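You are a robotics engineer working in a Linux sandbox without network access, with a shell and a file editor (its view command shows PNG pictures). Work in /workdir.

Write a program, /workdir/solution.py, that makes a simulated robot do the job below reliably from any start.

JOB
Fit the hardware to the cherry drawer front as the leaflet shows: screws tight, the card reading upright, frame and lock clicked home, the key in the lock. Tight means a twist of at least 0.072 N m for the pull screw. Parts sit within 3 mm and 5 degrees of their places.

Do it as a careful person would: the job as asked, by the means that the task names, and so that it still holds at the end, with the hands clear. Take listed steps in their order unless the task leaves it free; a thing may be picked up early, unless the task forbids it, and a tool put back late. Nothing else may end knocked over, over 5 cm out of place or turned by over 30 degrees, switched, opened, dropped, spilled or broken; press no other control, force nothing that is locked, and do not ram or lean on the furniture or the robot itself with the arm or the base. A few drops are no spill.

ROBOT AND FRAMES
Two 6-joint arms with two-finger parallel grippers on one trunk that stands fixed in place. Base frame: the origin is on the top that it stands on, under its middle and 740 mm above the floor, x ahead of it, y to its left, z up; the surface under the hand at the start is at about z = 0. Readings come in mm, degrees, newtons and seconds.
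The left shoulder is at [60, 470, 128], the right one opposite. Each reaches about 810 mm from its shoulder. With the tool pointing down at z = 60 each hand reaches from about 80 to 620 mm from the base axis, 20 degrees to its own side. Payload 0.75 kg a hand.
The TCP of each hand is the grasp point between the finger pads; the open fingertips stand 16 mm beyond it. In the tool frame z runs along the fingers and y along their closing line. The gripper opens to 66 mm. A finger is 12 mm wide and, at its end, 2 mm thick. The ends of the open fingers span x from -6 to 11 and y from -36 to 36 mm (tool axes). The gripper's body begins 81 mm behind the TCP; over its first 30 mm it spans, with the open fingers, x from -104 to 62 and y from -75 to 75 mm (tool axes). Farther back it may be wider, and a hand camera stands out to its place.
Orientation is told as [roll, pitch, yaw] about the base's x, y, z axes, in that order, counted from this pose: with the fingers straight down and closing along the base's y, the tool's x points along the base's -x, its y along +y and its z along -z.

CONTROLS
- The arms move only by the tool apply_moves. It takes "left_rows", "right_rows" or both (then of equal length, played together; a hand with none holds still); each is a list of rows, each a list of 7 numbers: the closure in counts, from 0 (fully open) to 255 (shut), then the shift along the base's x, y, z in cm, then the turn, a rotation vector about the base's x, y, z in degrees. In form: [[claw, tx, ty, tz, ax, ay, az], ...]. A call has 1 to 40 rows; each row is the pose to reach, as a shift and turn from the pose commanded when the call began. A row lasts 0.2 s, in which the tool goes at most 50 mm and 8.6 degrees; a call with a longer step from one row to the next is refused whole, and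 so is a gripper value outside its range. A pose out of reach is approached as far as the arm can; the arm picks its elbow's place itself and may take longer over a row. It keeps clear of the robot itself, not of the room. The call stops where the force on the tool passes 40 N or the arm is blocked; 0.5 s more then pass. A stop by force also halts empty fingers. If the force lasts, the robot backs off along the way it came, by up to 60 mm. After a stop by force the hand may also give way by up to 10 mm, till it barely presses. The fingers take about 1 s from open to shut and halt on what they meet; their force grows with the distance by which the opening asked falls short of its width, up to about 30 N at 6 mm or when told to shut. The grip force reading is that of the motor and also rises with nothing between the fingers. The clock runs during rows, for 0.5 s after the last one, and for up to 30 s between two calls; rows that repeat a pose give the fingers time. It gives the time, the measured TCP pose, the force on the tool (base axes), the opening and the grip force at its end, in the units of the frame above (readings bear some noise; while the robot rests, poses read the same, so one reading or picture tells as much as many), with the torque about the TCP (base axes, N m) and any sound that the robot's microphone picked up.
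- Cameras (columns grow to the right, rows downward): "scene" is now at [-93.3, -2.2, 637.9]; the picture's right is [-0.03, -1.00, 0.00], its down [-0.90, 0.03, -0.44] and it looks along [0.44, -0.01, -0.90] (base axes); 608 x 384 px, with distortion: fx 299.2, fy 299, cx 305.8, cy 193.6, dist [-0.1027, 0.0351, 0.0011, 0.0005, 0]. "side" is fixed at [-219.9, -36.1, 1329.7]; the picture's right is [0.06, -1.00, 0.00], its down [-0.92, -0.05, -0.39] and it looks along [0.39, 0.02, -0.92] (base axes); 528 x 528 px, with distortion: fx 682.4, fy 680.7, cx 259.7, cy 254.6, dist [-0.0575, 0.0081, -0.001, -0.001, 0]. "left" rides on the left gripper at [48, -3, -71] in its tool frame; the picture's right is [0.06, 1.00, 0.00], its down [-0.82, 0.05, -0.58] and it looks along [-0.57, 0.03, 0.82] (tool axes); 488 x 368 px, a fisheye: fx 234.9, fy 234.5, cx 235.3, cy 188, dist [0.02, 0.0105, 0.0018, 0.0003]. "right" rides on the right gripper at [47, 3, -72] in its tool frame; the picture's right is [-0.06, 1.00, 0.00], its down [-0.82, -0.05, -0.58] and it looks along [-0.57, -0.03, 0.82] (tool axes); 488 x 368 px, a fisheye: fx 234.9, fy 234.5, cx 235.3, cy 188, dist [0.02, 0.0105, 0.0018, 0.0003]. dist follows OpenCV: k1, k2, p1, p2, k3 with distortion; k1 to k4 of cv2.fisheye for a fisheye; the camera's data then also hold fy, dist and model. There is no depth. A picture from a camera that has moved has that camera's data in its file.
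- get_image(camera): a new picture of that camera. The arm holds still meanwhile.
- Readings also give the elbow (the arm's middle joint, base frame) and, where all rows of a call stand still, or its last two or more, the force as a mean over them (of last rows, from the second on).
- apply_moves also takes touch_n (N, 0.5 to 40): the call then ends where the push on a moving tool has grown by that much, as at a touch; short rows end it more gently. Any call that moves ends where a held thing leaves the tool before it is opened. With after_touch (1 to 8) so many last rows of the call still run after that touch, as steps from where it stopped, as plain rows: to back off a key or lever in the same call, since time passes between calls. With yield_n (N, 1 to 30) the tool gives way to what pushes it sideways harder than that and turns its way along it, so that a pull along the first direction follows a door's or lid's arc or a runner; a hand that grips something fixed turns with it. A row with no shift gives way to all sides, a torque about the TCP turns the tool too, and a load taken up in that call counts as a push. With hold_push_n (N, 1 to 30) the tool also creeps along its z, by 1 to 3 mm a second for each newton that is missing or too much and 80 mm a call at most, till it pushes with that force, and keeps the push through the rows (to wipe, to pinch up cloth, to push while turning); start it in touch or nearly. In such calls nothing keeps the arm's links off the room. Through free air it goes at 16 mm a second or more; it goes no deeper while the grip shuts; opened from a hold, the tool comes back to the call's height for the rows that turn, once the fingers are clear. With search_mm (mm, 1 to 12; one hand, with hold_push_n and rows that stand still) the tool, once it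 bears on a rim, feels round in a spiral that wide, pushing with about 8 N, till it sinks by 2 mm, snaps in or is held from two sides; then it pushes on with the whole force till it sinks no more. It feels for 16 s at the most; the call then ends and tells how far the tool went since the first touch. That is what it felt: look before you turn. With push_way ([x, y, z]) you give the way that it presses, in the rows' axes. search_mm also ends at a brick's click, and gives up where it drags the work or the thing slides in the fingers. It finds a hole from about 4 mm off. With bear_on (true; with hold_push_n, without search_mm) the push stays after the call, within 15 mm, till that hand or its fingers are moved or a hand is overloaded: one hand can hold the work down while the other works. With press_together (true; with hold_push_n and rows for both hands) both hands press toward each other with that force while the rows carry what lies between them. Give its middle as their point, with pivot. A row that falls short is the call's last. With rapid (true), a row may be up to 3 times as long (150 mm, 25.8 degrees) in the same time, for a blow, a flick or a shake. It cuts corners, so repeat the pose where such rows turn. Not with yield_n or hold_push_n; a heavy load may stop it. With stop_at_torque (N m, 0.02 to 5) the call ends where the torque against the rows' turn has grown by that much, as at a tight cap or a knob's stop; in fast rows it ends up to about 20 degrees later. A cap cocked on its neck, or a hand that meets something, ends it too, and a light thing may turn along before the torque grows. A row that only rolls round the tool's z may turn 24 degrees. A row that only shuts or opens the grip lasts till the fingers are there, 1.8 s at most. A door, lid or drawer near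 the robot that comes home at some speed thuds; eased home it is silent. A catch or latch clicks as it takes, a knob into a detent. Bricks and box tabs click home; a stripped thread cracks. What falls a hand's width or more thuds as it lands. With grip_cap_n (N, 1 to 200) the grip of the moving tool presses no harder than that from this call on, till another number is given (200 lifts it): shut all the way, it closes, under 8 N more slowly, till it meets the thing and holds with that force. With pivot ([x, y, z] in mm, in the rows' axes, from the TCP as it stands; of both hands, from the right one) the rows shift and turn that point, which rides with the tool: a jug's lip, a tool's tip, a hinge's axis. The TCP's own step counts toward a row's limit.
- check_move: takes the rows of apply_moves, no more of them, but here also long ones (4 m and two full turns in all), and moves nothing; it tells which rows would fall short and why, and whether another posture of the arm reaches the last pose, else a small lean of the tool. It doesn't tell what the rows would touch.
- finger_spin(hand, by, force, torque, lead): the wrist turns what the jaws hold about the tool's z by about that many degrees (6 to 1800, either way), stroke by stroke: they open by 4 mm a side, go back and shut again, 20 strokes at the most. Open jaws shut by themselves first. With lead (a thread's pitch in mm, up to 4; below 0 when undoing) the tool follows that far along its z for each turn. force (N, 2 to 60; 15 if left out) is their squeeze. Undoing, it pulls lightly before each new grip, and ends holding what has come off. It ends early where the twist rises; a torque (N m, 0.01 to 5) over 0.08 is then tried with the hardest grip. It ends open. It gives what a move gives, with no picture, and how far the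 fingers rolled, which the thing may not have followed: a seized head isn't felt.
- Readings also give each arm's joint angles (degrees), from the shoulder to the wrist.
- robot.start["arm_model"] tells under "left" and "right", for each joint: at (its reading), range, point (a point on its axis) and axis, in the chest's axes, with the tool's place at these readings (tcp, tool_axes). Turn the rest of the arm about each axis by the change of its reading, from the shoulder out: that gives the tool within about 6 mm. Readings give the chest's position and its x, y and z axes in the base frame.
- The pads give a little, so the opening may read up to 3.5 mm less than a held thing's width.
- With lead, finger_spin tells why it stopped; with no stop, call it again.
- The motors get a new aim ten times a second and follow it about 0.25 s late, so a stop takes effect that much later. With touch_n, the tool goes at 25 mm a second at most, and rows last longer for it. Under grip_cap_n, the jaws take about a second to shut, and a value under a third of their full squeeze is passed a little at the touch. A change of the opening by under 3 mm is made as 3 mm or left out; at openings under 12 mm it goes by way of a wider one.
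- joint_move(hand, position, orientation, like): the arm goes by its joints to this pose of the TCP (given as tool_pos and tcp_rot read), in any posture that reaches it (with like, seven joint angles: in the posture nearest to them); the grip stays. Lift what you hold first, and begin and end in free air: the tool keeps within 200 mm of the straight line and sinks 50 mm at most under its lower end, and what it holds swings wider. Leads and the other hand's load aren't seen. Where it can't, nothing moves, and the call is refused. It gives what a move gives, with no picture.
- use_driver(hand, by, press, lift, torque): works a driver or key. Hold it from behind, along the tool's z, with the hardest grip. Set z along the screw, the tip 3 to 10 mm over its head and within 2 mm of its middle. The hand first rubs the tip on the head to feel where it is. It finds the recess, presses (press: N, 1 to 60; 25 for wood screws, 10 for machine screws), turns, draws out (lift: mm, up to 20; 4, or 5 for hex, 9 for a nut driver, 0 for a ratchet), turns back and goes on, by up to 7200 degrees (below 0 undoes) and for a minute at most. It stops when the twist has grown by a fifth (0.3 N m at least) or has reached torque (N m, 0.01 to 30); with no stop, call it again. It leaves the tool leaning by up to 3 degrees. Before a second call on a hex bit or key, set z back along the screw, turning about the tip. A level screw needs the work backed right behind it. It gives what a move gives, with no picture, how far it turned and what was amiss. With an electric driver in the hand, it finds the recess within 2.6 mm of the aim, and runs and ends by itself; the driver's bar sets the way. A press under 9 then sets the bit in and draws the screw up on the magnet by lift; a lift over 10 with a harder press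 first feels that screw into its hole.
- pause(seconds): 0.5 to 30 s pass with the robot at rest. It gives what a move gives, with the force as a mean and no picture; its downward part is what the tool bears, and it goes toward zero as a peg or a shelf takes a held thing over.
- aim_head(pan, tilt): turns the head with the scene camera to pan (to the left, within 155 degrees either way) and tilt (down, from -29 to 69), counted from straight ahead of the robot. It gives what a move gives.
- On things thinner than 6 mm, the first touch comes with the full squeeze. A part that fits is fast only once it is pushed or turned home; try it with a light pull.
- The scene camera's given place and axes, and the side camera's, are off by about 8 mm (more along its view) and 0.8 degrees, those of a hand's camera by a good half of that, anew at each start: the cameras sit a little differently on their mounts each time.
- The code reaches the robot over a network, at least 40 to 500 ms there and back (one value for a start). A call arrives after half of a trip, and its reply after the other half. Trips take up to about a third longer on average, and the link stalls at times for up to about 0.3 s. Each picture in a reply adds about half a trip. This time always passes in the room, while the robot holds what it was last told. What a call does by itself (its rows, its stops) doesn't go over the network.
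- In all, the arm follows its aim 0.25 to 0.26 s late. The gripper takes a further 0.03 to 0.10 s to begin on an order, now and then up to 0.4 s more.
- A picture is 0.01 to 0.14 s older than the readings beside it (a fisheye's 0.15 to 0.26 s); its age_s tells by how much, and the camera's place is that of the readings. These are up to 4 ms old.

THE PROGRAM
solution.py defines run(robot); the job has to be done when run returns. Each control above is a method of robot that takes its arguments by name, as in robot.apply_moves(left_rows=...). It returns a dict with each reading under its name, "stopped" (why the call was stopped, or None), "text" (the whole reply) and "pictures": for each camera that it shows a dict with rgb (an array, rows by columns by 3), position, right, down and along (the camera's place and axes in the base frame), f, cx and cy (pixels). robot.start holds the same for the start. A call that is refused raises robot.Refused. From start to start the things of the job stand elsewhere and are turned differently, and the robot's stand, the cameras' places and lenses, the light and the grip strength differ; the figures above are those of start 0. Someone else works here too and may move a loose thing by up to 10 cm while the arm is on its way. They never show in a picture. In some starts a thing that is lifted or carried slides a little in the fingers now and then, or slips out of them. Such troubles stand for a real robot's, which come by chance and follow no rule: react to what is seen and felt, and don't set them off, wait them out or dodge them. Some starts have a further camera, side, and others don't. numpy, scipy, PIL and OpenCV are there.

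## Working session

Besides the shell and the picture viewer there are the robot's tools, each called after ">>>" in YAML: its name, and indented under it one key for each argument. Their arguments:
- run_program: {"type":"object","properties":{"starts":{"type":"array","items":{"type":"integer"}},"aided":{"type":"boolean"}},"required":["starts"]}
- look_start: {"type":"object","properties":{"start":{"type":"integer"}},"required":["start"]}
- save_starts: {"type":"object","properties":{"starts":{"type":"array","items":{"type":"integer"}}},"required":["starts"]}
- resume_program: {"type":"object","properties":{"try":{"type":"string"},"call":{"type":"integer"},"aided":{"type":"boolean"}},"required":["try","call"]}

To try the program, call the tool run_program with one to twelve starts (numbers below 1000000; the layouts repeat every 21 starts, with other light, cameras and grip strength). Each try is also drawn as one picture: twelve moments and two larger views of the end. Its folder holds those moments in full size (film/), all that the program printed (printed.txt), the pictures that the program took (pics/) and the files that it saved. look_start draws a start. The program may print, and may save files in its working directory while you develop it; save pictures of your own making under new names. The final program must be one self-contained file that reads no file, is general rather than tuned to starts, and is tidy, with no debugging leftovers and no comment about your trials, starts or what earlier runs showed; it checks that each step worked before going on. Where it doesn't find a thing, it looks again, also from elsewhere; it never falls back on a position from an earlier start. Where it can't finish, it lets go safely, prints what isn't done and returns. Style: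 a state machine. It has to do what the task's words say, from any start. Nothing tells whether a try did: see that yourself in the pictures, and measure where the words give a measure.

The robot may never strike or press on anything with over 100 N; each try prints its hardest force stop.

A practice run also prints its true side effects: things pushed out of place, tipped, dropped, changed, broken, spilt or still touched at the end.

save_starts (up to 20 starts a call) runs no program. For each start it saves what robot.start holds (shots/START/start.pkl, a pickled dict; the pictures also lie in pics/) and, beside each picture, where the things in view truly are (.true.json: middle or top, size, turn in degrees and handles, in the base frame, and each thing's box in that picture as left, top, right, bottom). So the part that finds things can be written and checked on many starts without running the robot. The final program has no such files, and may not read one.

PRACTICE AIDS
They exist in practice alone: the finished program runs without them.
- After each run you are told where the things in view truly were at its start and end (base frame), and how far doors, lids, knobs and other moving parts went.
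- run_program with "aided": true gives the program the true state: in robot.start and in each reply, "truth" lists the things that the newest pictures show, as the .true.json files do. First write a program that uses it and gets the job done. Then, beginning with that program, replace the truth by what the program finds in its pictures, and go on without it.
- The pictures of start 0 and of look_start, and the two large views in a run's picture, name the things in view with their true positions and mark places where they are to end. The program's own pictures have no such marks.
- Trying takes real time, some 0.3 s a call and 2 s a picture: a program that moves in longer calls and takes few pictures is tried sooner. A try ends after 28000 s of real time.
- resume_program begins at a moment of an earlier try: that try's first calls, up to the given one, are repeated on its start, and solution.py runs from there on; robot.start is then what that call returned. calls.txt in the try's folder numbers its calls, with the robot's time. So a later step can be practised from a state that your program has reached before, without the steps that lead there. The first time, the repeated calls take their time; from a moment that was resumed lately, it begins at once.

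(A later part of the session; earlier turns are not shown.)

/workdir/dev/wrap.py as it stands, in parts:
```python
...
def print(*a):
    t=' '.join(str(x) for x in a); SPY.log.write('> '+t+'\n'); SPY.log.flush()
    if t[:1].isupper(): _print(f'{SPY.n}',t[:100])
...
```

View /tmp/m.png

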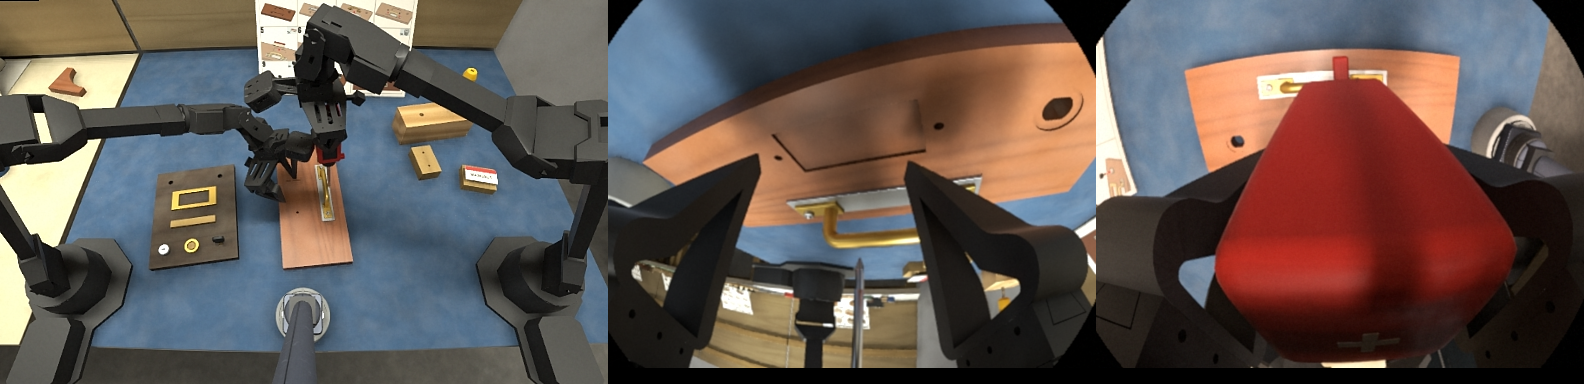

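```bash
cd /workdir && cmp solution.py runs/089_start135/solution.py && cmp solution.py runs/088_start115/solution.py && echo "final file in place" && python3 - <<'E'
import numpy as np
D={127:[(239,-2,-3),(236,-36,-3),(236,-36,-4),(240,31,-3),(355,24,-4),(355,24,-3),(177,-33),(297,-39),(240,30,-3),(355,24,-3)],
128:[(273,-17,3),(274,-50,4),(274,-51,4),(271,16,3),(385,22,4),(386,22,4),(215,-54),(335,-47),(271,15,3),(386,22,5)],
129:[(271,-14,5),(275,-48,5),(275,-48,6),(268,18,6),(383,29,2),(383,29,4),(215,-54),(334,-42),(268,18,6),(383,29,5)],
130:[(269,-13,2),(270,-47,3),(270,-47,3),(267,19,2),(382,24,6),(383,24,3),None,(330,-45),(267,19,2),(382,24,3)],
131:[(259,-21,15),(268,-54,16),(268,-54,16),(251,10,16),(362,40,13),(362,40,16),(211,-70),(326,-38),(251,10,15),(362,40,15)],
132:[(248,-19,4),(251,-53,4),(251,-53,4),(246,13,4),(360,22,3),(360,22,4),(191,-58),(311,-49),(246,13,4),(360,21,2)],
133:[(265,-15,17),(275,-48,17),(275,-48,17),(256,15,16),(365,49,16),(366,49,17),(217,-65),(332,-30),(256,16,17),(366,49,17)],
134:[(258,-6,1),(259,-40,1),(259,-40,1),(258,26,1),(372,29,0),(373,29,1),(199,-41),(319,-39),(257,26,1),(372,28,2)],
135:[(256,-1,-2),(255,-35,-2),(255,-35,-2),(257,31,-2),(372,28,2),(372,28,-2),(195,-33),(315,-37),(257,31,-2),(372,27,0)]}
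H=[(0,-34),(0,-34),(0,32),(115,32),(115,32),(-60,-34),(60,-34),(0,32),(115,32)]
for s,v in D.items():
    x,y,a=v[0]; c,n=np.cos(np.radians(a)),np.sin(np.radians(a))
    e=[np.hypot(c*(p[0]-x)+n*(p[1]-y)-h[0],-n*(p[0]-x)+c*(p[1]-y)-h[1]) for p,h in zip(v[1:],H) if p]
    print(s,'max mm %.1f'%max(e),'max deg',max(abs(p[2]-a) for p in v[1:] if p and len(p)>2))
E
```

```text
final file in place
127 max mm 1.2 max deg 1
128 max mm 1.6 max deg 2
129 max mm 1.2 max deg 3
130 max mm 1.3 max deg 4
131 max mm 1.3 max deg 2
132 max mm 1.2 max deg 2
133 max mm 0.7 max deg 1
134 max mm 1.2 max deg 1
135 max mm 1.0 max deg 4
```

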